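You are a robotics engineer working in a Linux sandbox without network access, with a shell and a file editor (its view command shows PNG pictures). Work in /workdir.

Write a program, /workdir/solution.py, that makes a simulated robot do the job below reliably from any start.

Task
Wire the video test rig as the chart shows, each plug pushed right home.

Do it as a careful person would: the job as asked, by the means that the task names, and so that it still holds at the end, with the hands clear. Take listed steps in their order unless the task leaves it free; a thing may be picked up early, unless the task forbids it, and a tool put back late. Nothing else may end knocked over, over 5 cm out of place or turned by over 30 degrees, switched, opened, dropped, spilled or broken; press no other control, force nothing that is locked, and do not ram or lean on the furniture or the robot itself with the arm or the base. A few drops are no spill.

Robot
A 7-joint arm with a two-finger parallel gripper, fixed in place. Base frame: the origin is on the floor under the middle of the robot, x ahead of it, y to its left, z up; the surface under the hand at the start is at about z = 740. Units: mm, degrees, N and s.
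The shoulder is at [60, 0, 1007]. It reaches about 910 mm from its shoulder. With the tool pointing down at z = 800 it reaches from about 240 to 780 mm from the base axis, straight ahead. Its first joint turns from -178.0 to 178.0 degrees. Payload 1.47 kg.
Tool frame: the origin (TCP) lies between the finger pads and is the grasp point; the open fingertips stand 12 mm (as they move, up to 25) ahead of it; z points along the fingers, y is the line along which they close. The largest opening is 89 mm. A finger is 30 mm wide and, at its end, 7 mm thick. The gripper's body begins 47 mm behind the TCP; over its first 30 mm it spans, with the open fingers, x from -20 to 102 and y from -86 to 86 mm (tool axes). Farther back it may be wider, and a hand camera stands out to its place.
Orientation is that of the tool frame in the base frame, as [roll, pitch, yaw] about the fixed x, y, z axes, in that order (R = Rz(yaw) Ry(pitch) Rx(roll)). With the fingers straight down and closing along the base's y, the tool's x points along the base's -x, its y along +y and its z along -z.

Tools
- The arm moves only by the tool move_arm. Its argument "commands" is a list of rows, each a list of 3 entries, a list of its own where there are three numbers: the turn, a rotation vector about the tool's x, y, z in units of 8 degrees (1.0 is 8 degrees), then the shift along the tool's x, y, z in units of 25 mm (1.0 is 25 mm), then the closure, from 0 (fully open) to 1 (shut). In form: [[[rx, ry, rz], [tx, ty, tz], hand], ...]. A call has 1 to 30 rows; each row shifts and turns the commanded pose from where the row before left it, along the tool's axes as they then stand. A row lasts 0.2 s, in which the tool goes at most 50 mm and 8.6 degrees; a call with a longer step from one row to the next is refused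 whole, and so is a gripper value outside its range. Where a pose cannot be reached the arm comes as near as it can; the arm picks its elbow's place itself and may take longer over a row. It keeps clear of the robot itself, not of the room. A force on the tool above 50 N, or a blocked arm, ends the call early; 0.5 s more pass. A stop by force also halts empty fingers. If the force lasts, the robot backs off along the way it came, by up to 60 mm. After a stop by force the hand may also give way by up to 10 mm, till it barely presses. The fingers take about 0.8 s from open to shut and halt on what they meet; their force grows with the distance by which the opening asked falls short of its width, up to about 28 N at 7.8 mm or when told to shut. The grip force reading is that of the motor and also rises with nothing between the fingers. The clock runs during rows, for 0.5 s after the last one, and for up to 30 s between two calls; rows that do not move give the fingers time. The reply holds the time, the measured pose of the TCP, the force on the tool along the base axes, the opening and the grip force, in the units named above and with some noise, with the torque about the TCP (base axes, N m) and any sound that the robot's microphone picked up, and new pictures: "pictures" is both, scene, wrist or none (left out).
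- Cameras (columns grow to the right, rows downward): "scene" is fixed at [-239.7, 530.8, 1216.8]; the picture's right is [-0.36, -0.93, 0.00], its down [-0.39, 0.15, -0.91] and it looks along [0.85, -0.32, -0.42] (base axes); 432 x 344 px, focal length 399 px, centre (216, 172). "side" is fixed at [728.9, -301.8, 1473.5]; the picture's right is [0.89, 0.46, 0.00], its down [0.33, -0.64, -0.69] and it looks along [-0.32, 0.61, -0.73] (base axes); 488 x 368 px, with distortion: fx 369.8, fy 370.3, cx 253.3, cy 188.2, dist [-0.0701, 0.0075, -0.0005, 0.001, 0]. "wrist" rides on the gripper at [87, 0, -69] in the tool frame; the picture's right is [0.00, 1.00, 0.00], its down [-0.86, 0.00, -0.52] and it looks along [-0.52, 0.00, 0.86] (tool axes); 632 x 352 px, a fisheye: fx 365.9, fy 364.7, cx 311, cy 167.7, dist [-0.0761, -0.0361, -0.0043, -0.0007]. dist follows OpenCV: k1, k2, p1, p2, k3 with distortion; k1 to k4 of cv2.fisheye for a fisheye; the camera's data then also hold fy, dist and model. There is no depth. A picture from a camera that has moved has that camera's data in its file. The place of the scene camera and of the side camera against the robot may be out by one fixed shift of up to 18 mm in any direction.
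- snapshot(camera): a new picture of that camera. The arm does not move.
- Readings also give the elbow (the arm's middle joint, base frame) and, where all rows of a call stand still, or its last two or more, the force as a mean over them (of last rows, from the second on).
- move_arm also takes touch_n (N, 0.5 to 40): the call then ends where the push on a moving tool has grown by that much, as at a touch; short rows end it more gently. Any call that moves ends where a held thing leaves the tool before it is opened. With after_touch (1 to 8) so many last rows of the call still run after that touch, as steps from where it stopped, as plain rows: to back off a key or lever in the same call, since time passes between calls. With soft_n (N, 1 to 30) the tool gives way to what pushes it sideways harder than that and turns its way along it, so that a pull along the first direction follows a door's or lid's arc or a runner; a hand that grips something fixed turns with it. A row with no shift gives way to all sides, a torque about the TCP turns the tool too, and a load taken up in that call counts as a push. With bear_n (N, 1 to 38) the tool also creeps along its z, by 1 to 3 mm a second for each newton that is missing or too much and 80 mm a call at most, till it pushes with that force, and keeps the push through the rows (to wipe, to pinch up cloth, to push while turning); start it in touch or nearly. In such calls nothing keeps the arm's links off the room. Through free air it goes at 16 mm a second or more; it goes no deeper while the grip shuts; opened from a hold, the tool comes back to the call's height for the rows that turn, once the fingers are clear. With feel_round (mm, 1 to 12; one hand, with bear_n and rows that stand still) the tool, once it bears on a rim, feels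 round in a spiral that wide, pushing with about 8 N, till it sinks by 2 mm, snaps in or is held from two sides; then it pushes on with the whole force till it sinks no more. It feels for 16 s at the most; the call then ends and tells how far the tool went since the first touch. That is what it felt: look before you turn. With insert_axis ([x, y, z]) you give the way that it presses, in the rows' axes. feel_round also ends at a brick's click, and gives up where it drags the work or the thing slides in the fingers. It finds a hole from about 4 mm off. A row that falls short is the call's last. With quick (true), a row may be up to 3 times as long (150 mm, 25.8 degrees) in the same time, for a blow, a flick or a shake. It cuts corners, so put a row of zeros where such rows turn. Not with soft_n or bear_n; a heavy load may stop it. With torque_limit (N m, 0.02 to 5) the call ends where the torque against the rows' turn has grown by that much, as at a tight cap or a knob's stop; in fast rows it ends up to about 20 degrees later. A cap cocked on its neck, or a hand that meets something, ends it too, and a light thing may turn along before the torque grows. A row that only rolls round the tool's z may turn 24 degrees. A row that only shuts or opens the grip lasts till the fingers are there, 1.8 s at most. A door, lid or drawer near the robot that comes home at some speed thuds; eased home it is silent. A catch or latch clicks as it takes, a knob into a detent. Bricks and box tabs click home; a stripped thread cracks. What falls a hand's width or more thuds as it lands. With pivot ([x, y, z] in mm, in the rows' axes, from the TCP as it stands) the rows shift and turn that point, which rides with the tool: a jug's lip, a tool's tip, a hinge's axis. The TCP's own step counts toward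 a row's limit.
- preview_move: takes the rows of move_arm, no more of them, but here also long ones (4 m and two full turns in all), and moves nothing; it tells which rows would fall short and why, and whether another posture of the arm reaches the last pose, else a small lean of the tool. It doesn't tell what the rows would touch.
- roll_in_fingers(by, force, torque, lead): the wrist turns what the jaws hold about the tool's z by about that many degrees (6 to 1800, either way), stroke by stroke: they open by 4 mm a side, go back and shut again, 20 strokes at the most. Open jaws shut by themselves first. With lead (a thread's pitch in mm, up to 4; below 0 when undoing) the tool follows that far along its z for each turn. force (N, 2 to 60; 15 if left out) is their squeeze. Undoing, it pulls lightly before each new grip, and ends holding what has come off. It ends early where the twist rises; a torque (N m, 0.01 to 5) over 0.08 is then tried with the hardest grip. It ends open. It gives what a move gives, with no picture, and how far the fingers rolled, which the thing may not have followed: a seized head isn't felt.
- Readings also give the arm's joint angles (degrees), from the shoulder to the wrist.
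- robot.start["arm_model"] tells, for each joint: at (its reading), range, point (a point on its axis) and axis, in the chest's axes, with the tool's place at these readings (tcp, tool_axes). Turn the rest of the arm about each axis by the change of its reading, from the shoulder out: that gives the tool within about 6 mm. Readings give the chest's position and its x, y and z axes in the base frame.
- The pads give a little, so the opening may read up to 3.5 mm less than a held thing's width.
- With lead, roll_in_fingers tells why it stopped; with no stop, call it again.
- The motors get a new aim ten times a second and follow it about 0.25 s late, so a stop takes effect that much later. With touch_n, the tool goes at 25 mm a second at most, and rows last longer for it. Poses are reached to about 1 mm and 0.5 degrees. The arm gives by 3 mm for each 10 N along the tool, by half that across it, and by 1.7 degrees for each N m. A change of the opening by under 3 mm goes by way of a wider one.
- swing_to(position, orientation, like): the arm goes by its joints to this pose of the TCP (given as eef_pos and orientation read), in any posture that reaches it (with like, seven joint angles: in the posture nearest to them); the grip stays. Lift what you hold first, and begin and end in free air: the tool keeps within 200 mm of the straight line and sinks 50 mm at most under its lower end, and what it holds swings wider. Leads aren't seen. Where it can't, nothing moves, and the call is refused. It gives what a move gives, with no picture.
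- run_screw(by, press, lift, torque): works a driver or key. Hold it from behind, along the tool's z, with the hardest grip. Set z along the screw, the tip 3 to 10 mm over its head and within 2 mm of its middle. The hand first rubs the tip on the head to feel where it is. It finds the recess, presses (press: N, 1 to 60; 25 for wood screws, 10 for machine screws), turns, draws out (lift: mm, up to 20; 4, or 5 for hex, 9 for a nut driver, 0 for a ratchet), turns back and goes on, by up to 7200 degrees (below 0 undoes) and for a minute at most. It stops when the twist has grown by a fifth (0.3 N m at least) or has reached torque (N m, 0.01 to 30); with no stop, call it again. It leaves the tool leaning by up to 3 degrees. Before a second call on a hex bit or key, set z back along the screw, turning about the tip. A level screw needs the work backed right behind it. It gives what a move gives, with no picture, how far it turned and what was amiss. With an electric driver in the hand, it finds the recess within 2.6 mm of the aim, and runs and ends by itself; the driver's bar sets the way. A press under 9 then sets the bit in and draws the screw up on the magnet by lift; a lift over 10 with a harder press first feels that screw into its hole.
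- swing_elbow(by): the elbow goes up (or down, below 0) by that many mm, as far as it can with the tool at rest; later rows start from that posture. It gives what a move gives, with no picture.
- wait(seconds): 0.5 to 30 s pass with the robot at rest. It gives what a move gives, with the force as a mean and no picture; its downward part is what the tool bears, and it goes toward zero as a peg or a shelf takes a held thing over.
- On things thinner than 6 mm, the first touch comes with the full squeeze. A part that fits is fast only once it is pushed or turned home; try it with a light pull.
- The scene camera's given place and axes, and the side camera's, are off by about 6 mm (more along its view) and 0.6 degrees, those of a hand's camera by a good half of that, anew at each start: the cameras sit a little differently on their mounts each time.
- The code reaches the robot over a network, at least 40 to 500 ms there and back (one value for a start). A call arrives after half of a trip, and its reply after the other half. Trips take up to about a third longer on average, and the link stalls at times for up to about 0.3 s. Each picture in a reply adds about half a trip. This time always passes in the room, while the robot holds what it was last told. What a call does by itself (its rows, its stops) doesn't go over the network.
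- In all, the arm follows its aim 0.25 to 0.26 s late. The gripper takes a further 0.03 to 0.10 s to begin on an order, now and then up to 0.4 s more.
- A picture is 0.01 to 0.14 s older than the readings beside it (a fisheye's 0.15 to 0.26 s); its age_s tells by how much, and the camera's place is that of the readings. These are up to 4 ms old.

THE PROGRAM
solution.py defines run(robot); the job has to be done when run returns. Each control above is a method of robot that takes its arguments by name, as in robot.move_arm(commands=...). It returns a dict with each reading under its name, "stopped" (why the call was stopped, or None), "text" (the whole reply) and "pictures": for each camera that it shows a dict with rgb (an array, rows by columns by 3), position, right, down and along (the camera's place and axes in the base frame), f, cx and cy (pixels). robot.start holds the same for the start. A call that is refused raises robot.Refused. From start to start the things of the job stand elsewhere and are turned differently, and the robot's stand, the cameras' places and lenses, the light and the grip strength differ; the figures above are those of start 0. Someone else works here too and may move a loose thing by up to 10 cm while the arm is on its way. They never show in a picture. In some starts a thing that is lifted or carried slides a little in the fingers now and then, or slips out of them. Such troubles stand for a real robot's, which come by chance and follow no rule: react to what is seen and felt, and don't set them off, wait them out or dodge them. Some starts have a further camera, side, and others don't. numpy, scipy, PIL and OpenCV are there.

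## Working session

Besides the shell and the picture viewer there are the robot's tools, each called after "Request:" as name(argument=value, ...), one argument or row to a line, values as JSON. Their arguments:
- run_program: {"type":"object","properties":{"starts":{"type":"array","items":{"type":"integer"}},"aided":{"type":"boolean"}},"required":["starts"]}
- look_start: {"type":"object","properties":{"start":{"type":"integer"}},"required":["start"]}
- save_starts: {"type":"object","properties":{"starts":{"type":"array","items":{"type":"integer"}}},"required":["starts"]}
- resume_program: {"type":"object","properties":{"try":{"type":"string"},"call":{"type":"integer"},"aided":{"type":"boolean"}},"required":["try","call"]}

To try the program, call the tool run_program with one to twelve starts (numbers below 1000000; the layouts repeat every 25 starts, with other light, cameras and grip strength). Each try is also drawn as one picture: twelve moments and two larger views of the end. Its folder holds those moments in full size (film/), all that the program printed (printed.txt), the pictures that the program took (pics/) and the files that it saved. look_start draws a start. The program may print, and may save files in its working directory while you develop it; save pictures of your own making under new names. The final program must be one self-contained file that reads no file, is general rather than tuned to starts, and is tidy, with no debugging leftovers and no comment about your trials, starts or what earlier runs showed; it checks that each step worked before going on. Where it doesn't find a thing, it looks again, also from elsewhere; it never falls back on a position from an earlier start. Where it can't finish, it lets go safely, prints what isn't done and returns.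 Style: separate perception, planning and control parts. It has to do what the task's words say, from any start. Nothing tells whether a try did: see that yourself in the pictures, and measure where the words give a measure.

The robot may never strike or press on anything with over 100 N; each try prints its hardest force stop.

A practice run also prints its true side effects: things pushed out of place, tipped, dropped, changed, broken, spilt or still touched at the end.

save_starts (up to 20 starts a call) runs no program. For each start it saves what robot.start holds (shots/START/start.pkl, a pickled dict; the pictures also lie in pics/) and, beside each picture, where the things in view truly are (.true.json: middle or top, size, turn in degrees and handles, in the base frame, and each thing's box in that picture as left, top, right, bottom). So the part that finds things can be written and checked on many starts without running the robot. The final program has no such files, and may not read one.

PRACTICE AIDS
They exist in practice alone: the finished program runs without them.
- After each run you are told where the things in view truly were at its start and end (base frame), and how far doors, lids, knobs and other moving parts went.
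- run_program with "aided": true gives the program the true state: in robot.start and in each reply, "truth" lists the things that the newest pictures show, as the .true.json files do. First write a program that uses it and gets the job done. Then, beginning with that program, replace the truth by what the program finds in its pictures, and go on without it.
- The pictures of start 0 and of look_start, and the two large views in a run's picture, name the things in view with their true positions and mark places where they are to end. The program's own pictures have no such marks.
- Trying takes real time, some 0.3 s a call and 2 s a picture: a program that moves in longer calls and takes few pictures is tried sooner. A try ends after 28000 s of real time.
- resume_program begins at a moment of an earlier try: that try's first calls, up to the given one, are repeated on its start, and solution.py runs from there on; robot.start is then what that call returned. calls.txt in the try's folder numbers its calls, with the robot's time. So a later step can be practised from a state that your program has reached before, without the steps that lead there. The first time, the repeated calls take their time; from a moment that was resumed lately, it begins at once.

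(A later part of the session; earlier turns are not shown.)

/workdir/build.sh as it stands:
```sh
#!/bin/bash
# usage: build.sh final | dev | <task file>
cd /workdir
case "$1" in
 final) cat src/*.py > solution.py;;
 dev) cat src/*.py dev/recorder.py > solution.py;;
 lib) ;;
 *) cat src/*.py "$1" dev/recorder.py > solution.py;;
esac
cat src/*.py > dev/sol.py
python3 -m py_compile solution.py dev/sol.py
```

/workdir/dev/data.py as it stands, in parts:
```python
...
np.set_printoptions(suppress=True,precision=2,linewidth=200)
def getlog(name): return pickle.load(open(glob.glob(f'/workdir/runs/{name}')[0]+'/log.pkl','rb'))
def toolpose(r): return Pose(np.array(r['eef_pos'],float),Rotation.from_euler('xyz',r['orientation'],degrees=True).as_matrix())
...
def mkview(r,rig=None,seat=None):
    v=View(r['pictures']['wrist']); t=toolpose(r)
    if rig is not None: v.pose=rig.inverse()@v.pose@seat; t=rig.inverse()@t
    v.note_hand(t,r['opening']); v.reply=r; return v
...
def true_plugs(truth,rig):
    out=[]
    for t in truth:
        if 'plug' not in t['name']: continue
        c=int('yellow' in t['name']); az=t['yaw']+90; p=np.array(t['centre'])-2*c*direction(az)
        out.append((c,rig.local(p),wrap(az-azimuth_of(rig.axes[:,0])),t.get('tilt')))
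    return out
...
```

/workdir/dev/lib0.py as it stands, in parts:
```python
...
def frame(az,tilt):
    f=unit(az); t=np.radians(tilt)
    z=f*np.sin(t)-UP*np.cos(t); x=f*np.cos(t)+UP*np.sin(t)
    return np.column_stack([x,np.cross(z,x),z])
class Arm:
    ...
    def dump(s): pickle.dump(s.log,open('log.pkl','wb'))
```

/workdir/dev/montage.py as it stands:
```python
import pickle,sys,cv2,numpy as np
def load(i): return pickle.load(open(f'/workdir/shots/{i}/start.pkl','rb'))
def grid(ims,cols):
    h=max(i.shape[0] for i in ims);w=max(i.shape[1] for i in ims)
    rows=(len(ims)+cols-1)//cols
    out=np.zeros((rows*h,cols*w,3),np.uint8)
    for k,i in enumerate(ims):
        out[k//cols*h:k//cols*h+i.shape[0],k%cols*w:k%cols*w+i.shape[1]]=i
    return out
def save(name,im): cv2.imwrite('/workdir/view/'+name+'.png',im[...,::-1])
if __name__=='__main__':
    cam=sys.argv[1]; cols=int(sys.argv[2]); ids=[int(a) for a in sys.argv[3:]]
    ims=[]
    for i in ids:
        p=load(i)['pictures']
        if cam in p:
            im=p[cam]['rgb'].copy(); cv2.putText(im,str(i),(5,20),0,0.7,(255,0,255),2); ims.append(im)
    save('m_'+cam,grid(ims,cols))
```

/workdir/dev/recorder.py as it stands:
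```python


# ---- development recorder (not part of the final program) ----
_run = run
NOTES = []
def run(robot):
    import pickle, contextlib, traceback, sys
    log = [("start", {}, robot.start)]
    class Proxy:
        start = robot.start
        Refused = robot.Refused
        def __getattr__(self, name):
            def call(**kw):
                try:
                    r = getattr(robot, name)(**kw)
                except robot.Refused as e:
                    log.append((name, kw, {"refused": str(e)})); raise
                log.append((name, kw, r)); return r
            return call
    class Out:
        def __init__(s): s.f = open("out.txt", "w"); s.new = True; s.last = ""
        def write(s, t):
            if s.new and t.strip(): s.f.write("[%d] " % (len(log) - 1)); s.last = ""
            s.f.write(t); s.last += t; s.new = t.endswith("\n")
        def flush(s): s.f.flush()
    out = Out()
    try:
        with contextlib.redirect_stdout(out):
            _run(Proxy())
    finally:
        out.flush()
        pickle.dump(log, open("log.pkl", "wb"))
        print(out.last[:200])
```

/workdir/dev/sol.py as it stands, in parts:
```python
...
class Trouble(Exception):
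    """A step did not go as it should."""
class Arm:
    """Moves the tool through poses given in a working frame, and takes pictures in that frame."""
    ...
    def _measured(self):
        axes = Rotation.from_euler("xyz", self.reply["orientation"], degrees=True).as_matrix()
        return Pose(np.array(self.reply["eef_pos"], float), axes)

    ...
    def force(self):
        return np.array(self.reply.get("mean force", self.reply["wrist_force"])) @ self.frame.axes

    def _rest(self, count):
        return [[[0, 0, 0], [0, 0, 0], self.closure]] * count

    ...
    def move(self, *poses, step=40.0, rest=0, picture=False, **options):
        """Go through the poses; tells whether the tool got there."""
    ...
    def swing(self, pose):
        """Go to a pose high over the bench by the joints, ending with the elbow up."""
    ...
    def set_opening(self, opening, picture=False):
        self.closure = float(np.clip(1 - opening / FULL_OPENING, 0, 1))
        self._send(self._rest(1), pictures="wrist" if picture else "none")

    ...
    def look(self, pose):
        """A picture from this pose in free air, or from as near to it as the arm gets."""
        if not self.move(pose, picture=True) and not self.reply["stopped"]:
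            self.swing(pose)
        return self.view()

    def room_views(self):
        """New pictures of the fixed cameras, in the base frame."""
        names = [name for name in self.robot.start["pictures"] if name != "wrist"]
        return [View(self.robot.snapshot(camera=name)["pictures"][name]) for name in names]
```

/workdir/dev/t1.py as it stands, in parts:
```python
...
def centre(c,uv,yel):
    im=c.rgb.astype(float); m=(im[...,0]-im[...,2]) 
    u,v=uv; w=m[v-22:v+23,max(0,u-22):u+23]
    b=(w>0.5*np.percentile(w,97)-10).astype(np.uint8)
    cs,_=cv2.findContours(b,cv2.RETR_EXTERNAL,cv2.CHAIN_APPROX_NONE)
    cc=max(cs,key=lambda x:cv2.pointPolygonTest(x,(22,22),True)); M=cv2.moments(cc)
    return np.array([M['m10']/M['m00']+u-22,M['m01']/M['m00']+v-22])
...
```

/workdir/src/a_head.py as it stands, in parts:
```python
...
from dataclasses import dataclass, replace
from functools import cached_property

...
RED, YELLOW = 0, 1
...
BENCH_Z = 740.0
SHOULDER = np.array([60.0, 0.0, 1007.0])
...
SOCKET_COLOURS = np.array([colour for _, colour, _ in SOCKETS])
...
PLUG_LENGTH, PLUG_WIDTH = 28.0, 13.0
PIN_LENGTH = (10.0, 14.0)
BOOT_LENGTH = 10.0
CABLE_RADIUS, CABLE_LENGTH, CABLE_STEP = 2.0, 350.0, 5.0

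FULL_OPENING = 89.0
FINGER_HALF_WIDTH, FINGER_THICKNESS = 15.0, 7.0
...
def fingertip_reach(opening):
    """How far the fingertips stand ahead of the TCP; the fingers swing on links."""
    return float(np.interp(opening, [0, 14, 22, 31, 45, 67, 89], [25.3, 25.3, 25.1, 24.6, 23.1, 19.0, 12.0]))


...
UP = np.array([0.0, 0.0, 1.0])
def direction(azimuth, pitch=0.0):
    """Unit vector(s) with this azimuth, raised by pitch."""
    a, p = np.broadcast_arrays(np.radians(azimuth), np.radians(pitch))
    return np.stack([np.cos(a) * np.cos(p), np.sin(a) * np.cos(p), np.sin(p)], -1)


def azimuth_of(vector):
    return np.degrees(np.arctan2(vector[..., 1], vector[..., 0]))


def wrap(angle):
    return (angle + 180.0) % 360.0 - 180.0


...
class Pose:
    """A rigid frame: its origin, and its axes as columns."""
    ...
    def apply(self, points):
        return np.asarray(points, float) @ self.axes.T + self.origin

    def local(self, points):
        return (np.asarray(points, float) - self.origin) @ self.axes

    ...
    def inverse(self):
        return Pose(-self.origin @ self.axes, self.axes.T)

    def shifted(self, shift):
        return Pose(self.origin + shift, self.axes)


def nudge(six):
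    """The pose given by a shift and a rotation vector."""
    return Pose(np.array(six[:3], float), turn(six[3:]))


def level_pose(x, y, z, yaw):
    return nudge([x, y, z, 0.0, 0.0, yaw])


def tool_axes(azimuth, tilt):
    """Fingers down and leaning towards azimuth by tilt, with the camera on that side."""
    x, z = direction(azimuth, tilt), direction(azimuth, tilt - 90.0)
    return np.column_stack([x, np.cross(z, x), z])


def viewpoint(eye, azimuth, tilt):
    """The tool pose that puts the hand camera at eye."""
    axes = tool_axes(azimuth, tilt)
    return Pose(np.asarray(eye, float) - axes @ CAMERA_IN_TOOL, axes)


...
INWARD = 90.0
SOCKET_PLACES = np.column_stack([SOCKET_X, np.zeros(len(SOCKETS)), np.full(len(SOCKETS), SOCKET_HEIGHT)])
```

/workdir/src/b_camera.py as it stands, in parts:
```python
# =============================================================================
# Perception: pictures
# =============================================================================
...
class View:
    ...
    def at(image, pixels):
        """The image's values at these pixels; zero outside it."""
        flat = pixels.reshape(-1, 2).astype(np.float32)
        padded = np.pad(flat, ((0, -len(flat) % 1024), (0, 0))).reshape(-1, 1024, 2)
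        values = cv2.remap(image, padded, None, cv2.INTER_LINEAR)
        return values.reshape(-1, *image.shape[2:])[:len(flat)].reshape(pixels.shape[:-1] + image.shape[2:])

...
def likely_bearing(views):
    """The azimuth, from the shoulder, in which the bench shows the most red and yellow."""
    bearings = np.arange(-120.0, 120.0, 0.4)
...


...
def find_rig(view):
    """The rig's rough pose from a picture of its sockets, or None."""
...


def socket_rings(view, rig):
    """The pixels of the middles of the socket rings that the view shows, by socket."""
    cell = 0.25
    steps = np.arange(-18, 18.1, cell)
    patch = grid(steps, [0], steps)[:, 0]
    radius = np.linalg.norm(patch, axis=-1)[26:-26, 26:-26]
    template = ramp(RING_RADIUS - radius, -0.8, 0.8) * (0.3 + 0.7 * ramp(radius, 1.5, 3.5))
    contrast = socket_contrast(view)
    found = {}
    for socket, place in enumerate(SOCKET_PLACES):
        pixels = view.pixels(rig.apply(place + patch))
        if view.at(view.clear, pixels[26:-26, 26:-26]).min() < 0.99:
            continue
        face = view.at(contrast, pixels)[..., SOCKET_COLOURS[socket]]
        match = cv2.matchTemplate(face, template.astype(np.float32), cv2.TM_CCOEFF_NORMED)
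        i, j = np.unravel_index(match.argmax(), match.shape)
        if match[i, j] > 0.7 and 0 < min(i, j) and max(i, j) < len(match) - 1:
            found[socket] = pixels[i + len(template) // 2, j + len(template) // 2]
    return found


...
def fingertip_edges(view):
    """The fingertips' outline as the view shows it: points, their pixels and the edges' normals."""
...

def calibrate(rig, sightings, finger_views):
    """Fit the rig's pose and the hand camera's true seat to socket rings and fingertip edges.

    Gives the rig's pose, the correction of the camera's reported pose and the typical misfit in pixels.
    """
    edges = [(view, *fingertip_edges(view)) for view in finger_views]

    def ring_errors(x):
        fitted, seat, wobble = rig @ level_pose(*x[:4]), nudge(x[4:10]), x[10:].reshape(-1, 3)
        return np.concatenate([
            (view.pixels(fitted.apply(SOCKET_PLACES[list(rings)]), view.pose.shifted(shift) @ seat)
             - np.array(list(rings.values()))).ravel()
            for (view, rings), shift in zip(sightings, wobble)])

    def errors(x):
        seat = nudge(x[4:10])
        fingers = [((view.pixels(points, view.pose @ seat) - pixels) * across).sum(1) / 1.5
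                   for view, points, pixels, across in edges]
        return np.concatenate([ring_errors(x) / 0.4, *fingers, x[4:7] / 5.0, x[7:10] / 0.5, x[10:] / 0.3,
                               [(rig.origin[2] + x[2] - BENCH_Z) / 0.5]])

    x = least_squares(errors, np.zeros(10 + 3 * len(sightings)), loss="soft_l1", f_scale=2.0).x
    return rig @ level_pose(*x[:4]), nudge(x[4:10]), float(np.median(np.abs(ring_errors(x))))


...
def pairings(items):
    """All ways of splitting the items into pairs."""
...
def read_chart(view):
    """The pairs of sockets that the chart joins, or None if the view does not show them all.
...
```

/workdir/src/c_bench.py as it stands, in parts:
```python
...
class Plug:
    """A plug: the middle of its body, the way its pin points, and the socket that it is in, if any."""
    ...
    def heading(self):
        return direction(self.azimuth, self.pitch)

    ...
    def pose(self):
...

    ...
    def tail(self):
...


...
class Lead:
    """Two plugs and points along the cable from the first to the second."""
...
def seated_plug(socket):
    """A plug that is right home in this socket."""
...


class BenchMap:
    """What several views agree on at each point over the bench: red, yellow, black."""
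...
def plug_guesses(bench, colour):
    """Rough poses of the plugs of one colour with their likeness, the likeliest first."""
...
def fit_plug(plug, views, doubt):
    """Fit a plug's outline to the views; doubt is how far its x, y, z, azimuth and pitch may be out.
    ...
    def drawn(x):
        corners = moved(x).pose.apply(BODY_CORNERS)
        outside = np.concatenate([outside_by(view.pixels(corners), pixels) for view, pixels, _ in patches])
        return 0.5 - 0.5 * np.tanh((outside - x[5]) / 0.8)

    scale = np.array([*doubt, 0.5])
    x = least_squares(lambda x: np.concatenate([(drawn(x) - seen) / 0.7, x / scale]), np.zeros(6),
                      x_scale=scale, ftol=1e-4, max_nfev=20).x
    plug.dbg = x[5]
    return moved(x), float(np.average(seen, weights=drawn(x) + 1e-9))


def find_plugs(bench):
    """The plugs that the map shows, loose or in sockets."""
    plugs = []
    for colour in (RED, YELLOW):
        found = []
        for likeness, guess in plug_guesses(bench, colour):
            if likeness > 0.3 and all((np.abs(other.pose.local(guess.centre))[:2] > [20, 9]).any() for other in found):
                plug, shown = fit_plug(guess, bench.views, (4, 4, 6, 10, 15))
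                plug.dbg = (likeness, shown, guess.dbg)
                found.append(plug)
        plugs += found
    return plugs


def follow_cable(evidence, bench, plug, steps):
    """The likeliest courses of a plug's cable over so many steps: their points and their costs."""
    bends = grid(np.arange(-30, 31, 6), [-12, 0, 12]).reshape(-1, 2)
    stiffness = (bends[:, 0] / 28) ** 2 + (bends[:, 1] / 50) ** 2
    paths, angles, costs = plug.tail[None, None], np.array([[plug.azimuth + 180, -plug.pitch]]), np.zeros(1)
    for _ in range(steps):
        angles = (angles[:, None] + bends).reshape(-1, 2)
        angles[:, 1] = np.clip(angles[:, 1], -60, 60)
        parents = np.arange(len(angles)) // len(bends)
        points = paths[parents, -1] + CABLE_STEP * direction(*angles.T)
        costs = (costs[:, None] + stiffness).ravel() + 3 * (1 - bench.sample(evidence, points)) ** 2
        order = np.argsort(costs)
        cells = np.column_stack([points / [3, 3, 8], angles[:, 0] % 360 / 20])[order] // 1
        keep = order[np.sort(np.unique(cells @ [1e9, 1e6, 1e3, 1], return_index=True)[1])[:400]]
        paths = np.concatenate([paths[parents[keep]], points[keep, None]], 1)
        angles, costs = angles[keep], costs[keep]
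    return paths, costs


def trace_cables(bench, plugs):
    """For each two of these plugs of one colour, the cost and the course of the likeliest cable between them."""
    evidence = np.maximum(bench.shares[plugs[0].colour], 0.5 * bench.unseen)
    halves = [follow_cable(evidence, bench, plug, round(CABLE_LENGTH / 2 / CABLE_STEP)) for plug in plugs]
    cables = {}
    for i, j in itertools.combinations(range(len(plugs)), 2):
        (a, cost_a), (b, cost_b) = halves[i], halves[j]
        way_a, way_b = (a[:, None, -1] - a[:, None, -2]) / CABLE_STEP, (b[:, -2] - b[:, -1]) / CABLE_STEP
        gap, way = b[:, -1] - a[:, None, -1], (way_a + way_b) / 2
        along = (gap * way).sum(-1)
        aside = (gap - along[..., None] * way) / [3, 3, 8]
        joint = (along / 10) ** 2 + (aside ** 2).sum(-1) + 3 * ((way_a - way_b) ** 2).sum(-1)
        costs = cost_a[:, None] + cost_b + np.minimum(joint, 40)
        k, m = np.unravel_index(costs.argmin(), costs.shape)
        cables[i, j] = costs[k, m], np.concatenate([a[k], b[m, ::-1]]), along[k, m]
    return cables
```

View /workdir/view/z.png

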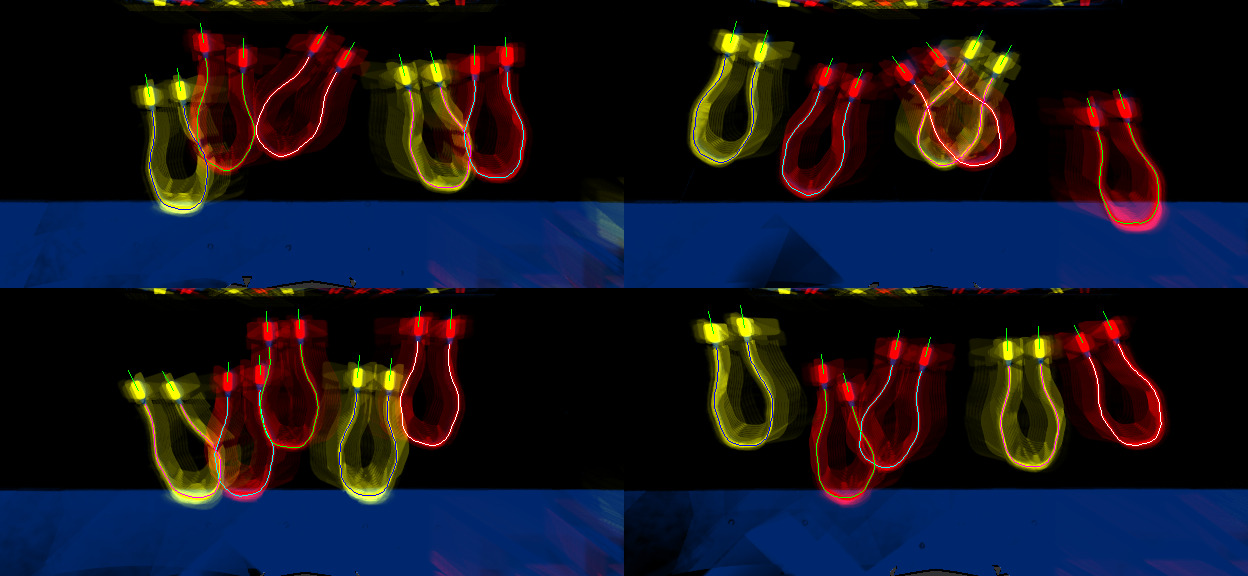

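```bash
cd /workdir && python3 - <<'E'
p='src/a_head.py'; s=open(p).read()
s=s.replace("2.0, 350.0, 5.0","2.0, 360.0, 5.0")
open(p,'w').write(s)
p='src/c_bench.py'; s=open(p).read()
s=s.replace("np.concatenate([a[k], b[m, ::-1]]), along[k, m]","np.concatenate([a[k], b[m, -2::-1]])")
s=s.replace("    plug.dbg = x[5]\n","")
a=s.index("def find_plugs(bench):"); b=s.index("def follow_cable")
s=s[:a]+'''def find_plugs(bench, colour):
    """The plugs of one colour that the map shows, loose or in sockets."""
    plugs = []
    for likeness, guess in plug_guesses(bench, colour):
        known = any((np.abs(plug.pose.local(guess.centre)) < [20, 9, 20]).all() for plug in plugs)
        if likeness < 0.5 or known or len(plugs) == (SOCKET_COLOURS == colour).sum():
            continue
        plug, _ = fit_plug(guess, bench.views, (4, 4, 6, 10, 15))
        nose = np.abs(plug.centre + PLUG_LENGTH / 2 * plug.heading - SOCKET_PLACES)
        inside = np.flatnonzero((nose < [5, PIN_LENGTH[colour], 7]).all(1))
        if len(inside):
            plug.socket = int(inside[0])
        elif plug.centre[2] < PLUG_WIDTH / 2 + 1.8 and abs(plug.pitch) < 9:
            plug.centre[2], plug.pitch = PLUG_WIDTH / 2, 0.0
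        plugs.append(plug)
    return plugs


'''+s[b:]
s+='''def find_leads(bench, colour, earlier):
    """The leads of one colour, or None if a plug is not seen.  Plugs that have stayed keep their earlier mates."""
    plugs = find_plugs(bench, colour)
    if len(plugs) < (SOCKET_COLOURS == colour).sum():
        return None
    cables = trace_cables(bench, plugs)
    pairs_before = [np.array([plug.centre for plug in ends]) for lead in earlier if lead.plugs[0].colour == colour
                    for ends in (lead.plugs, lead.plugs[::-1])]

    def cost(pair):
        places = np.array([plugs[k].centre for k in pair])
        shifts = [np.linalg.norm(places - before, axis=1).sum() for before in pairs_before]
        return cables[pair][0] - 30 * np.exp(-min(shifts, default=np.inf) / 40)

    ranked = sorted(pairings(list(range(len(plugs)))), key=lambda pairs: sum(map(cost, pairs)))
    print("DBG trace", colour, [round(cables[p][0]) for p in ranked[0]], "margin", round(min(sum(cables[p][0] for p in m) for m in ranked[1:]) - sum(cables[p][0] for p in ranked[0])))
    return [Lead((plugs[i], plugs[j]), cables[i, j][1]) for i, j in ranked[0]]


'''
open(p,'w').write(s)
E
cat > src/d_plan.py <<'E'
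# =============================================================================
# Planning
# =============================================================================

WORK_TILT = 25.0


def hanging_cable(first, second):
    """Roughly how a cable comes to lie between two plugs, seen from above."""
    t = np.linspace(0, 1, 40)[:, None]
    a, b, out_a, out_b = first.tail[:2], second.tail[:2], -first.heading[:2], -second.heading[:2]
    bulge = np.arange(10.0, 300.0, 10.0)[:, None, None]
    curves = ((1 - t) ** 2 * ((1 + 2 * t) * a + 3 * t * bulge * out_a)
              + t ** 2 * ((3 - 2 * t) * b + 3 * (1 - t) * bulge * out_b))
    lengths = np.linalg.norm(np.diff(curves, axis=1), axis=-1).sum(1)
    return curves[np.abs(lengths - CABLE_LENGTH).argmin()]


def assign_sockets(leads, wiring):
    """The socket for each plug, so that as little as possible is carried or pulled out again."""
    def effort(plug, socket):
        if plug.colour != SOCKET_COLOURS[socket]:
            return np.inf
        return np.sum((plug.centre - seated_plug(socket).centre) ** 2) + 1e6 * (plug.socket not in (None, socket))

    def fitted(lead, line):
        return min((list(zip(lead.plugs, ends)) for ends in (line, line[::-1])), key=total)

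    def total(moves):
        return sum(effort(*move) for move in moves)

    return dict(min((sum(map(fitted, leads, lines), []) for lines in itertools.permutations(wiring)), key=total))


def plug_order(leads, sockets):
    """The plugs that are not in their sockets, best first: the one after which cables cover the rest least."""
    todo = frozenset(plug for plug, socket in sockets.items() if plug.socket != socket)

    @cache
    def cover(plug, lead, moved):
        ends = [seated_plug(sockets[end]) if end in moved else end for end in lead.plugs]
        cable, spread = (hanging_cable(*ends), 35.0) if moved else (lead.cable[:, :2], 18.0)
        return np.exp(-(np.linalg.norm(cable - plug.centre[:2], axis=1).min() / spread) ** 2)

    @cache
    def trouble(plug, done):
        now = sum(cover(plug, lead, done.intersection(lead.plugs)) for lead in leads if plug not in lead.plugs)
        done = done | {plug}
        return now + min((trouble(other, done) for other in todo - done), default=0.0)

    return sorted(todo, key=lambda plug: trouble(plug, frozenset()))


def grasp_pose(plug, tilt=WORK_TILT, clearance=1.5):
    """The tool's pose to hold a plug with its nose just ahead of the fingertips and these clear of the bench."""
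    axes = tool_axes(0.0, tilt)
    front, rear = (axes @ [x, 0, fingertip_reach(PLUG_WIDTH)] for x in (FINGER_HALF_WIDTH, -FINGER_HALF_WIDTH))
    return plug.pose @ Pose(np.array([PLUG_LENGTH / 2 - 4.0 - front[0], 0, clearance - PLUG_WIDTH / 2 - rear[2]]), axes)


E
sed -i 's/from functools import cached_property/from functools import cache, cached_property/' src/a_head.py
cat > src/g_job.py <<'E'
def locate_rig(arm):
    """Find the rig, calibrate the hand camera on it and make its frame the arm's working frame."""
    bearing = likely_bearing(arm.room_views())
    for aside, radius in itertools.product((0, -25, 25, -55, 55), (440, 360, 520)):
        eye = [*SHOULDER[:2], BENCH_Z + 420] + radius * direction(bearing + aside)
        arm.swing(viewpoint(eye, bearing + aside, 40))
        rig = find_rig(arm.view())
        if rig is None:
            continue
        views = [arm.look(rig @ viewpoint([225, -130, 330], INWARD, 38))]
        rig = find_rig(views[0])
        if rig is None:
            continue
        views += [arm.look(rig @ viewpoint(*spot)) for spot in CALIBRATION_SPOTS]
        rig, seat, misfit = calibrate(rig, views)
        print("DBG rig", rig.origin, azimuth_of(rig.axes[:, 1]), seat.origin, misfit)
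        if misfit < 0.4:
            arm.frame, arm.camera_seat = rig, seat
            NOTES.append(("cal", rig, seat))
            return
    raise Trouble("the rig was not found")


CALIBRATION_SPOTS = (([225, -60, 230], 90, 12), ([200, -130, 230], 170, 10), ([0, -130, 230], 170, 10),
                     ([250, -130, 230], 10, 10), ([450, -130, 230], 10, 10))


def study_chart(arm):
    for x, y, z, tilt in ((225, 0, 450, 54), (100, 0, 450, 50), (350, 0, 450, 50), (225, 80, 470, 56)):
        wiring = read_chart(arm.look(viewpoint([x, y, z], INWARD, tilt)))
        if wiring:
            return wiring
    raise Trouble("the chart could not be read")


SURVEY_SPOTS = [([x, -50, 310], INWARD, 18) for x in (0, 225, 450)] + [([x, -170, 330], INWARD, 24) for x in (470, 310, 140, -20)]


def survey(arm, earlier):
    views = [arm.look(viewpoint(*spot)) for spot in SURVEY_SPOTS]
    bench = BenchMap(views)
    found = [find_leads(bench, colour, earlier) for colour in (RED, YELLOW)]
    NOTES.append(("survey", now(), len(views), found))
    if None in found:
        raise Trouble("a plug is not to be seen")
    return found[0] + found[1]


def show(plug):
    return "%s az %.1f p %.1f" % (plug.centre.round(1), plug.azimuth, plug.pitch)


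def plug_at(colour, pose):
    return Plug(colour, pose.origin, azimuth_of(pose.axes[:, 0]), np.degrees(np.arcsin(pose.axes[2, 0])))


def transfer(arm, plug, socket):
    print("DBG move", show(plug), "->", socket)
    view = arm.look(grasp_pose(plug).shifted(70 * UP))
    plug, shown = fit_plug(plug, [view], (3, 3, 0.01, 5, 0.01))
    print("DBG close", show(plug), round(shown, 2))
    if shown < 0.7:
        return
    arm.set_opening(24)
    grasp = grasp_pose(plug)
    arm.move(grasp.shifted(20 * UP), step=20)
    ok = arm.move(grasp, step=4, touch_n=5, picture=True)
    arm.set_opening(0, picture=True)
    seen, shown = fit_plug(plug, [arm.view()], (3, 3, 3, 5, 8))
    print("DBG grip", ok, arm.opening, arm.force.round(1), show(seen), round(shown, 2))
    if not 11 < arm.opening < 14.5:
        arm.set_opening(24)
        arm.move(grasp.shifted(100 * UP))
        return
    held = arm.pose.inverse() @ plug.pose
    held = (grasp.inverse() @ plug.pose)
    home = seated_plug(socket).pose @ held.inverse()
    before = home.shifted([0, -PIN_LENGTH[plug.colour] - 20, 0])
    arm.move(grasp.shifted(20 * UP), step=10)
    arm.move(grasp.shifted(80 * UP), before.shifted(45 * UP), before, step=20, picture=True)
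    expected = plug_at(plug.colour, arm.pose @ held)
    seen, shown = fit_plug(expected, [arm.view()], (3, 3, 3, 5, 8))
    print("DBG held", arm.opening, arm.force.round(1), show(expected), "seen", show(seen), round(shown, 2), arm.reply["stopped"])
    if arm.opening > 10:
        arm.move(home.shifted([0, -PIN_LENGTH[plug.colour] - 3, 0]), step=8)
        arm.reply = arm.robot.move_arm(commands=arm._rest(30), bear_n=20, feel_round=4, pictures="wrist",
                                       insert_axis=arm.pose.axes[1].tolist())
        arm.aim = arm._measured()
        text = arm.reply["text"]
        print("DBG in", (arm.pose.origin - home.origin).round(1), arm.force.round(1), "snap" in text, str(arm.reply["stopped"])[:70])
    arm.set_opening(28)
    arm.move(arm.pose.shifted(-90 * arm.pose.axes[:, 2]), step=20)
    return True


def run(robot):
    arm = Arm(robot)
    locate_rig(arm)
    wiring = study_chart(arm)
    print("DBG", wiring)
    leads = []
    for _ in range(14):
        arm.set_opening(FULL_OPENING)
        leads = survey(arm, leads)
        sockets = assign_sockets(leads, wiring)
        order = plug_order(leads, sockets)
        if not order:
            break
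        plug = order[0]
        if plug.socket is not None or abs(wrap(plug.azimuth - INWARD)) > 100:
            break
        if transfer(arm, plug, sockets[plug]):
            plug.centre = seated_plug(sockets[plug]).centre
    print("DBG gaps", np.array([-p.centre[1] - 14 for p in sorted(sockets, key=sockets.get)]).round(1))
    print("DBG end", _, sorted(tuple(str(p.socket) for p in lead.plugs) for lead in leads))
E
python3 - <<'E'
p='/workdir/src/b_camera.py'; s=open(p).read()
a=s.index("def calibrate(rig, sightings, finger_views):"); b=s.index("# =====",a)
s=s[:a]+'''def fit_rig(rig, sightings, edges):
    """Fit the rig's pose and the hand camera's seat to socket rings and fingertip edges."""
    def ring_errors(x):
        fitted, seat, wobble = rig @ level_pose(*x[:4]), nudge(x[4:10]), x[10:].reshape(-1, 3)
        return np.concatenate([
            (view.pixels(fitted.apply(SOCKET_PLACES[list(rings)]), view.pose.shifted(shift) @ seat)
             - np.array(list(rings.values()))).ravel()
            for (view, rings), shift in zip(sightings, wobble)])

    def errors(x):
        seat = nudge(x[4:10])
        fingers = [((view.pixels(points, view.pose @ seat) - pixels) * across).sum(1) / 1.5
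                   for view, points, pixels, across in edges]
        priors = [x[4:7] / 5.0, x[7:10] / 0.5, x[10:] / 0.3, [(rig.origin[2] + x[2] - BENCH_Z) / 0.5]]
        return np.concatenate([ring_errors(x) / 0.4, *fingers, *priors])

    x = least_squares(errors, np.zeros(10 + 3 * len(sightings)), loss="soft_l1", f_scale=2.0).x
    return rig @ level_pose(*x[:4]), nudge(x[4:10]), float(np.median(np.abs(ring_errors(x))))


def calibrate(rig, views):
    """The rig's exact pose, the correction of the hand camera's reported pose and the typical misfit in pixels.

    The rough pose of the rig has to come from the first view.
    """
    edges = [(view, *fingertip_edges(view)) for view in views[:2]]
    seat, misfit = nudge(np.zeros(6)), np.inf
    for count in (1, len(views), len(views)):
        sightings = [(view, socket_rings(view, rig, seat)) for view in views[:count]]
        if not sightings[0][1]:
            return rig, seat, np.inf
        rig, seat, misfit = fit_rig(rig, [sighting for sighting in sightings if sighting[1]], edges)
    return rig, seat, misfit


'''+s[b:]
s=s.replace("def socket_rings(view, rig):","def socket_rings(view, rig, seat):")
s=s.replace('''        pixels = view.pixels(rig.apply(place + patch))
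        if view.at(view.clear, pixels[26:-26, 26:-26]).min() < 0.99:''','''        pixels = view.pixels(rig.apply(place + patch), view.pose @ seat)
        sight = place - rig.local(view.pose.origin)
        if sight[1] < -0.3 * sight[2] or view.at(view.clear, pixels[26:-26, 26:-26]).min() < 0.99:''')
open(p,'w').write(s)
p='/workdir/dev/recorder.py'; s=open(p).read()
s=s.replace('NOTES = []\n','NOTES = []\nlog = []\nnp.set_printoptions(suppress=True, precision=2, linewidth=200)\ndef now(): return len(log) - 1\n').replace('log = [("start", {}, robot.start)]','del log[:], NOTES[:]; log.append(("start", {}, robot.start))')
s=s.replace('''        pickle.dump(log, open("log.pkl", "wb"))
''','''        def plain(o):
            if isinstance(o, (list, tuple)): return type(o)(plain(x) for x in o)
            if hasattr(o, "__dataclass_fields__"): return {"_": type(o).__name__, **{k: plain(getattr(o, k)) for k in o.__dataclass_fields__}}
            return o
        for n, kw, r in log:
            for p in r.get("pictures", {}).values():
                p["rgb"] = cv2.imencode(".jpg", np.ascontiguousarray(p["rgb"][..., ::-1]), [cv2.IMWRITE_JPEG_QUALITY, 96, cv2.IMWRITE_JPEG_SAMPLING_FACTOR, cv2.IMWRITE_JPEG_SAMPLING_FACTOR_444])[1]
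        pickle.dump(log, open("log.pkl", "wb"))
        pickle.dump(plain(NOTES), open("notes.pkl", "wb"))
''')
open(p,'w').write(s)
E
cat >> dev/data.py <<'E'
def unplain(o):
    if isinstance(o,(list,tuple)): return type(o)(unplain(x) for x in o)
    if isinstance(o,dict) and '_' in o: return getattr(sol,o['_'])(**{k:unplain(v) for k,v in o.items() if k in getattr(sol,o['_']).__dataclass_fields__})
    return o
class Run:
    def __init__(s,name):
        s.dir=sorted(glob.glob(f'/workdir/runs/*{name}'))[-1]; s.log=pickle.load(open(s.dir+'/log.pkl','rb')); s.notes=unplain(pickle.load(open(s.dir+'/notes.pkl','rb')))
        s.rig,s.seat=[n[1:] for n in s.notes if n[0]=='cal'][0]; s.surveys=[n[1:] for n in s.notes if n[0]=='survey']
        s.pics=[k for k,(n,kw,r) in enumerate(s.log) if 'wrist' in r.get('pictures',{})]
    def view(s,k):
        k=max(j for j in s.pics if j<=k); r=dict(s.log[k][2]); p=dict(r['pictures']['wrist']); p['rgb']=cv2.imdecode(p['rgb'],1)[...,::-1]; r['pictures']={'wrist':p}
        return mkview(r,s.rig,s.seat)
    def bench(s,i):
        k,n,f=s.surveys[i][:3]; return BenchMap([s.view(j) for j in [j for j in s.pics if j<=k][-n:]])
    def leads(s,i): return sum([f or [] for f in s.surveys[i][2]],[])
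    def truth(s,k): return true_plugs(s.log[k][2].get('truth',[]),s.rig)
def sketch(leads,k=.55,label=''):
    im=np.full((int(350*k),int(720*k),3),(70,100,130),np.uint8)
    def px(p): return (np.stack([p[...,0]+130,10-p[...,1]],-1)*k*16).astype(np.int32)
    for p,c in zip(SOCKET_PLACES,SOCKET_COLOURS): cv2.circle(im,tuple(px(p+[0,5,0])),40,[(255,0,0),(255,255,0)][c],-1,cv2.LINE_AA,4)
    for l in leads:
        c=[(255,40,40),(255,255,0)][l.plugs[0].colour]; cv2.polylines(im,[px(l.cable)],False,c,1,cv2.LINE_AA,4)
        for p in l.plugs:
            cv2.line(im,tuple(px(p.centre)),tuple(px(p.tip)),(255,255,255),1,cv2.LINE_AA,4); cv2.line(im,tuple(px(p.centre)),tuple(px(p.tail)),(0,0,0),2,cv2.LINE_AA,4)
            cv2.fillConvexPoly(im,px(p.pose.apply([[14,6,0],[14,-6,0],[-14,-6,0],[-14,6,0]])),c,cv2.LINE_AA,4)
    cv2.putText(im,str(label),(3,im.shape[0]-5),0,.45,(255,255,255),1); im[-1]=0; im[:,-1]=0; return im
E
cat > dev/story.py <<'E'
from data import *
R=Run(sys.argv[1]); idx=[int(a) for a in sys.argv[2:]] or range(len(R.surveys))
save('z',mgrid([sketch(R.leads(i),label=f'{i} [{R.surveys[i][0]}]') for i in idx],3))
E
./build.sh dev; python3 -c "
import pickle; s=pickle.load(open('/workdir/shots/0/start.pkl','rb')); m=s['arm_model']; print([j['range'] for j in (m['joints'] if 'joints' in m else m)])"
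```

```text
Traceback (most recent call last):
  File "<string>", line 2, in <module>
    import pickle; s=pickle.load(open('/workdir/shots/0/start.pkl','rb')); m=s['arm_model']; print([j['range'] for j in (m['joints'] if 'joints' in m else m)])
                                                                                                    ~^^^^^^^^^
TypeError: string indices must be integers, not 'str'
```

Request:
run_program(
  starts=[0],
  aided=true,
)

```text
start 0: the program ran to its end; ended at 523 s after 256 calls; force stops 0; side effects: none; picture: runs/007_start0/film.png
truly, at the start (base frame, mm): yellow video lead middle [251.0, 396.0, 743.0]; yellow video plug middle [303.0, 494.0, 746.0], turned -41.0 degrees; yellow video plug middle [340.0, 463.0, 746.0], turned -41.0 degrees; red power lead middle [364.0, 208.0, 745.0]; red power plug middle [378.0, 314.0, 746.0], turned -17.0 degrees; red power plug middle [423.0, 301.0, 747.0], turned -22.0 degrees; red power lead middle [409.0, 197.0, 743.0]; red power plug middle [469.0, 290.0, 746.0], turned -45.0 degrees; red power plug middle [501.0, 253.0, 746.0], turned -45.0 degrees; yellow video lead middle [565.0, 75.0, 743.0]; yellow video plug middle [584.0, 184.0, 746.0], turned -23.0 degrees; yellow video plug middle [628.0, 166.0, 746.0], turned -23.0 degrees; red power lead middle [604.0, -36.0, 743.0]; red power plug middle [626.0, 71.0, 746.0], turned -24.0 degrees; red power plug middle [670.0, 51.0, 746.0], turned -24.0 degrees
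truly, at the end (base frame, mm): yellow video lead middle [347.0, 383.0, 760.0]; yellow video plug middle [386.0, 492.0, 780.0], turned -45.0 degrees; yellow video plug middle [464.0, 414.0, 780.0], turned -45.0 degrees; red power lead middle [425.0, 317.0, 765.0]; red power plug middle [411.0, 461.0, 781.0], turned -45.0 degrees; red power plug middle [568.0, 307.0, 780.0], turned -46.0 degrees; red power lead middle [472.0, 260.0, 761.0]; red power plug middle [490.0, 384.0, 781.0], turned -45.0 degrees; red power plug middle [596.0, 278.0, 780.0], turned -45.0 degrees; yellow video lead middle [551.0, 223.0, 823.0]; yellow video plug middle [520.0, 358.0, 780.0], turned -44.0 degrees; yellow video plug middle [676.0, 202.0, 780.0], turned -45.0 degrees; red power lead middle [591.0, 137.0, 762.0]; red power plug middle [625.0, 250.0, 781.0], turned -45.0 degrees; red power plug middle [702.0, 172.0, 781.0], turned -45.0 degrees
DBG end 13 [('0', '2'), ('4', '8'), ('5', '1'), ('6', '3'), ('7', '9')]
```

```bash
cd /workdir && sed 's/DBG //' runs/007_start0/out.txt | cut -c1-170; cd dev && python3 story.py 007_start0; python3 -c "
import pickle; s=pickle.load(open('/workdir/shots/0/start.pkl','rb')); m=s['arm_model']; print(str(m)[:300]); import re; print(re.findall(r'range.: (\[.*?\])',str(m)))"
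```

```text
[10] rig [395.09 501.14 740.04] 44.95421283207608 [ 0.78  2.   -3.07] 0.0812642372697212
[11] [(0, 2), (1, 5), (3, 6), (4, 8), (7, 9)]
[19] trace 0 [11, 12, 14] margin 9
[19] trace 1 [11, 12] margin 80
[19] move [403.1 -73.5   6.5] az 113.3 p 0.0 -> 8
[20] close [402.8 -73.7   6.5] az 112.7 p -0.0 0.96
[24] grip True 13.3 [-0.1  0.2  0.2] [403.9 -75.6  -0.3] az 112.9 p -8.8 0.96
[26] held 13.3 [-0.4  1.  -0.6] [410.6 -48.7  41.5] az 90.0 p 0.1 seen [410.5 -51.   31.7] az 89.6 p -1.3 0.9 None
[28] in [0.5 1.7 2.6] [-1.4 -7.7  2.4] True stopped in row 17: it sank and bears again, or is held from two sides;
[38] trace 0 [12, 12, 13] margin 9
[38] trace 1 [10, 12] margin 79
[38] move [249.7 -99.7   6.5] az 89.4 p 0.0 -> 6
[39] close [ 249.7 -100.4    6.5] az 89.7 p -0.0 0.95
[43] grip True 13.4 [ 0.1 -0.2  0. ] [ 249.6 -102.5    0.2] az 89.9 p -2.6 0.94
[45] held 12.8 [ 0.1 -0.7  0.8] [300.3 -45.3  39.1] az 89.8 p -0.2 seen [300.1 -46.8  33.7] az 90.0 p -3.2 0.91 None
[47] in [0.5 0.2 0.7] [-0.9 -8.1  2.1] True stopped in row 16: it sank and bears again, or is held from two sides;
[57] trace 0 [11, 13, 13] margin 7
[57] trace 1 [10, 14] margin 79
[57] move [ 162.4 -120.6    6.5] az 120.1 p 0.0 -> 5
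[58] close [ 163.4 -120.9    6.5] az 119.6 p -0.0 0.96
[62] grip True 13.2 [0.1 0.1 0.2] [ 164.4 -122.4    1. ] az 119.6 p -7.3 0.89
[64] held 13.2 [0.1 0.2 0.3] [260.3 -43.3  38.7] az 90.2 p 0.4 seen [259.8 -45.   33.3] az 90.9 p 2.2 0.92 None
[66] in [-0.  -0.4  0.9] [-0.3 -8.4  2.4] True stopped in row 16: it sank and bears again, or is held from two sides;
[76] trace 0 [11, 12, 15] margin 39
[76] trace 1 [12, 15] margin 79
[76] move [-61.2 -71.3   6.5] az 94.0 p 0.0 -> 0
[77] close [-59.7 -72.5   6.5] az 94.4 p -0.0 0.95
[81] grip True 13.3 [0.1 0.3 0. ] [-59.6 -74.    0.7] az 94.4 p -5.0 0.9
[83] held 13.3 [ 0.6 -0.1 -0.4] [ -0.1 -47.7  38.4] az 90.0 p -0.0 seen [ -0.2 -50.2  34.8] az 90.2 p 2.5 0.8 None
[85] in [-0.7  1.   1.5] [ 0.4 -8.2  2.3] True stopped in row 15: it sank and bears again, or is held from two sides;
[95] trace 0 [9, 10, 15] margin 40
[95] trace 1 [11, 12] margin 80
[95] move [ 121.7 -136.2    6.5] az 150.0 p 0.0 -> 1
[96] close [ 122.8 -137.3    6.5] az 149.2 p -0.0 0.95
[100] grip True 13.5 [0.1 0.2 0. ] [ 124.3 -137.5   -0.3] az 146.9 p -8.6 0.81
[102] held 12.8 [-1.  -0.1  0.3] [ 40.9 -43.2  40.3] az 90.0 p -0.0 seen [ 40.6 -43.8  33.7] az 90.1 p 1.1 0.81 None
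[104] in [-0.3 -0.8  1.3] [ 0.5 -8.7  2.2] True stopped in row 17: it sank and bears again, or is held from two sides;
[114] trace 0 [8, 10, 12] margin 79
[114] trace 1 [10, 12] margin 79
[114] move [195.9 -85.1   6.5] az 128.3 p 0.0 -> 3
[115] close [196.2 -86.    6.5] az 128.2 p -0.0 0.95
[119] grip True 13.2 [ 0.1 -0.3  0.2] [197.7 -87.1   1.4] az 127.1 p -9.0 0.91
[121] held 13.2 [-0.1  1.2  0.1] [150.4 -42.9  39.3] az 90.1 p -0.1 seen [150.  -44.8  33.5] az 89.2 p -4.0 0.89 None
[123] in [-0.4  0.3  1.3] [-0.3 -8.5  2.5] True stopped in row 17: it sank and bears again, or is held from two sides;
[133] trace 0 [11, 12, 12] margin 25
[133] trace 1 [12, 12] margin 78
[133] move [ -8.6 -65.2   6.5] az 118.7 p 0.0 -> 2
[134] close [ -6.1 -67.1   6.5] az 120.8 p 0.0 0.94
[138] grip False 0.0 [0.4 0.2 1.5] [ -6.8 -66.    5.6] az 121.9 p 3.3 0.96
[148] trace 0 [9, 10, 14] margin 25
[148] trace 1 [10, 15] margin 79
[148] move [ -0.4 -56.1   6.5] az 112.5 p 0.0 -> 2
[149] close [  0.4 -57.6   6.5] az 108.3 p -0.0 0.94
[153] grip False 13.7 [-0.8 -1.1  4. ] [  0.2 -56.6  -1.2] az 104.5 p 15.1 0.75
[155] held 0.0 [ 0.9  0.5 -0.5] [ 17.2 -53.7  87.9] az 106.0 p 0.1 seen [ 11.8 -58.9  87.4] az 80.2 p -5.4 0.46 stopped in row 7: the held thing left the tool; the comman
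[165] trace 0 [9, 10, 13] margin 50
[165] trace 1 [10, 13] margin 79
[165] move [ 68.4 -55.3   6.5] az 51.0 p 0.0 -> 2
[166] close [ 68.7 -55.2   6.5] az 51.6 p -0.0 0.96
[170] grip False 0.0 [-0.7  1.3  2.7] [ 72.9 -57.1   6.3] az 52.3 p 1.7 0.97
[180] trace 0 [13, 9, 14] margin 51
[180] trace 1 [14, 10] margin 80
[180] move [ 68.8 -49.6   6.5] az 54.7 p 0.0 -> 2
[181] close [ 70.2 -50.1   6.5] az 54.7 p -0.0 0.95
[185] grip True 13.0 [ 0.2 -0.4  0. ] [ 69.3 -51.4   0.7] az 54.4 p -2.0 0.98
[187] held 13.0 [-0.1  0.4  0.1] [109.6 -49.7  38.6] az 90.1 p -0.1 seen [109.4 -51.2  33.7] az 89.1 p -0.4 0.92 None
[189] in [-0.3  0.1  0.2] [ 0.  -7.2  1.2] True stopped in row 20: it sank and bears again, or is held from two sides;
[199] trace 0 [11, 13, 10] margin 24
[199] trace 1 [11, 15] margin 79
[199] move [357.6 -91.4   6.5] az 111.1 p 0.0 -> 4
[200] close [357.8 -92.    6.5] az 111.1 p -0.0 0.96
[204] grip True 13.4 [-0.   0.1  0.3] [358.7 -94.2   1.6] az 111.7 p 18.4 0.97
[206] held 13.4 [ 0.8  0.1 -0.8] [190.  -47.8  39.6] az 90.0 p 0.0 seen [189.6 -49.7  33.2] az 90.7 p 1.1 0.96 None
[208] in [-0.2  0.4  1.1] [ 0.2 -8.1  2.6] True stopped in row 17: it sank and bears again, or is held from two sides;
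[218] trace 0 [15, 12, 13] margin 24
[218] trace 1 [16, 6] margin 79
[218] move [ 512.9 -124.     6.5] az 110.8 p 0.0 -> 9
[219] close [ 514.  -125.1    6.5] az 110.6 p -0.0 0.95
[223] grip True 13.2 [-0.   0.4  0.3] [ 513.3 -125.3    0. ] az 109.8 p -7.4 0.91
[225] held 13.2 [-0.3 -0.  -0.9] [450.1 -43.4  38.8] az 90.4 p -0.2 seen [449.9 -44.   31.6] az 89.9 p -5.8 0.82 None
[227] in [ 0.3 -0.9  0.9] [-1.6 -8.9  1.6] True stopped in row 16: it sank and bears again, or is held from two sides;
[237] trace 0 [15, 14, 10] margin 24
[237] trace 1 [8, 15] margin 79
[237] move [ 403.5 -101.4    6.5] az 125.6 p 0.0 -> 7
[238] close [ 403.9 -102.3    6.5] az 124.1 p -0.0 0.79
[242] grip True 13.4 [-0.1 -0.1  0.4] [ 405.8 -104.6   -3.3] az 122.5 p -9.8 0.82
[244] held 13.4 [-0.1  0.8 -0.1] [339.1 -44.4  39.6] az 90.1 p 0.0 seen [339.3 -46.3  35.3] az 89.5 p 12.4 0.82 None
[246] in [-0.   0.5  0.7] [-0.6 -8.1  1.9] True stopped in row 16: it sank and bears again, or is held from two sides;
[256] trace 0 [16, 15, 13] margin 25
[256] trace 1 [16, 115] margin 67
[256] gaps [-0.3  1.5 -0.5 -0.1 -0.5 -0.1 -0.1 -0.1  0.2  0.5]
[256] end 13 [('0', '2'), ('4', '8'), ('5', '1'), ('6', '3'), ('7', '9')]
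{'at': [62.31, -34.2, -28.54, 128.57, -15.72, 82.55, -139.84], 'range': [[-175.0, 175.0], [-116.0, 118.0], [-175.0, 175.0], [-3.0, 181.0], [-175.0, 175.0], [-95.0, 178.0], [-175.0, 175.0]], 'point': [[60.0, 0.0, 0.0], [60.0, 0.0, 0.0], [-16.5, -145.8, 242.3], [23.4, -123.7, 268.3], [303.8, 85.6, 297
['[[-175.0, 175.0]']
```

View /workdir/view/z.png

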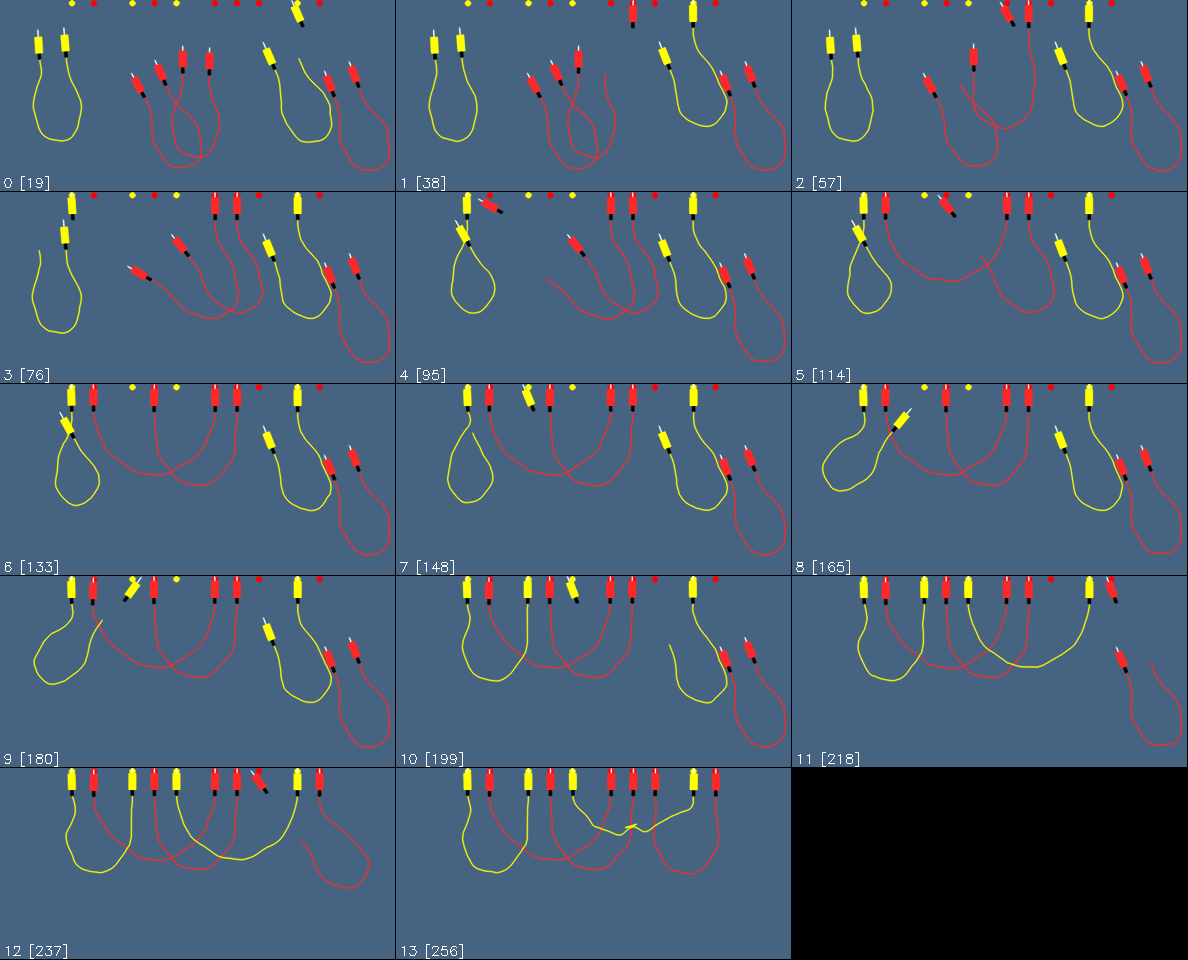

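```bash
cd /workdir/dev && cat > pv.py <<'E'
from data import *
# pv.py RUN cols scale crop(x0,y0,x1,y1|all) calls...
R=Run(sys.argv[1]); sc=float(sys.argv[3]); ims=[]
for k in sys.argv[5:]:
    im=R.view(int(k)).rgb.astype(np.uint8)
    if sys.argv[4]!='all': x0,y0,x1,y1=map(int,sys.argv[4].split(',')); im=im[y0:y1,x0:x1]
    im=cv2.resize(im,None,fx=sc,fy=sc,interpolation=cv2.INTER_CUBIC if sc>1 else cv2.INTER_AREA); cv2.putText(im,k,(4,16),0,.5,(255,0,255),2); ims.append(im)
save('z',mgrid(ims,int(sys.argv[2])))
E
python3 pv.py 007_start0 6 2 260,130,370,320 23 24 26 28 43 45 47 100 102 104 242 244
```

```text
(no output)
```

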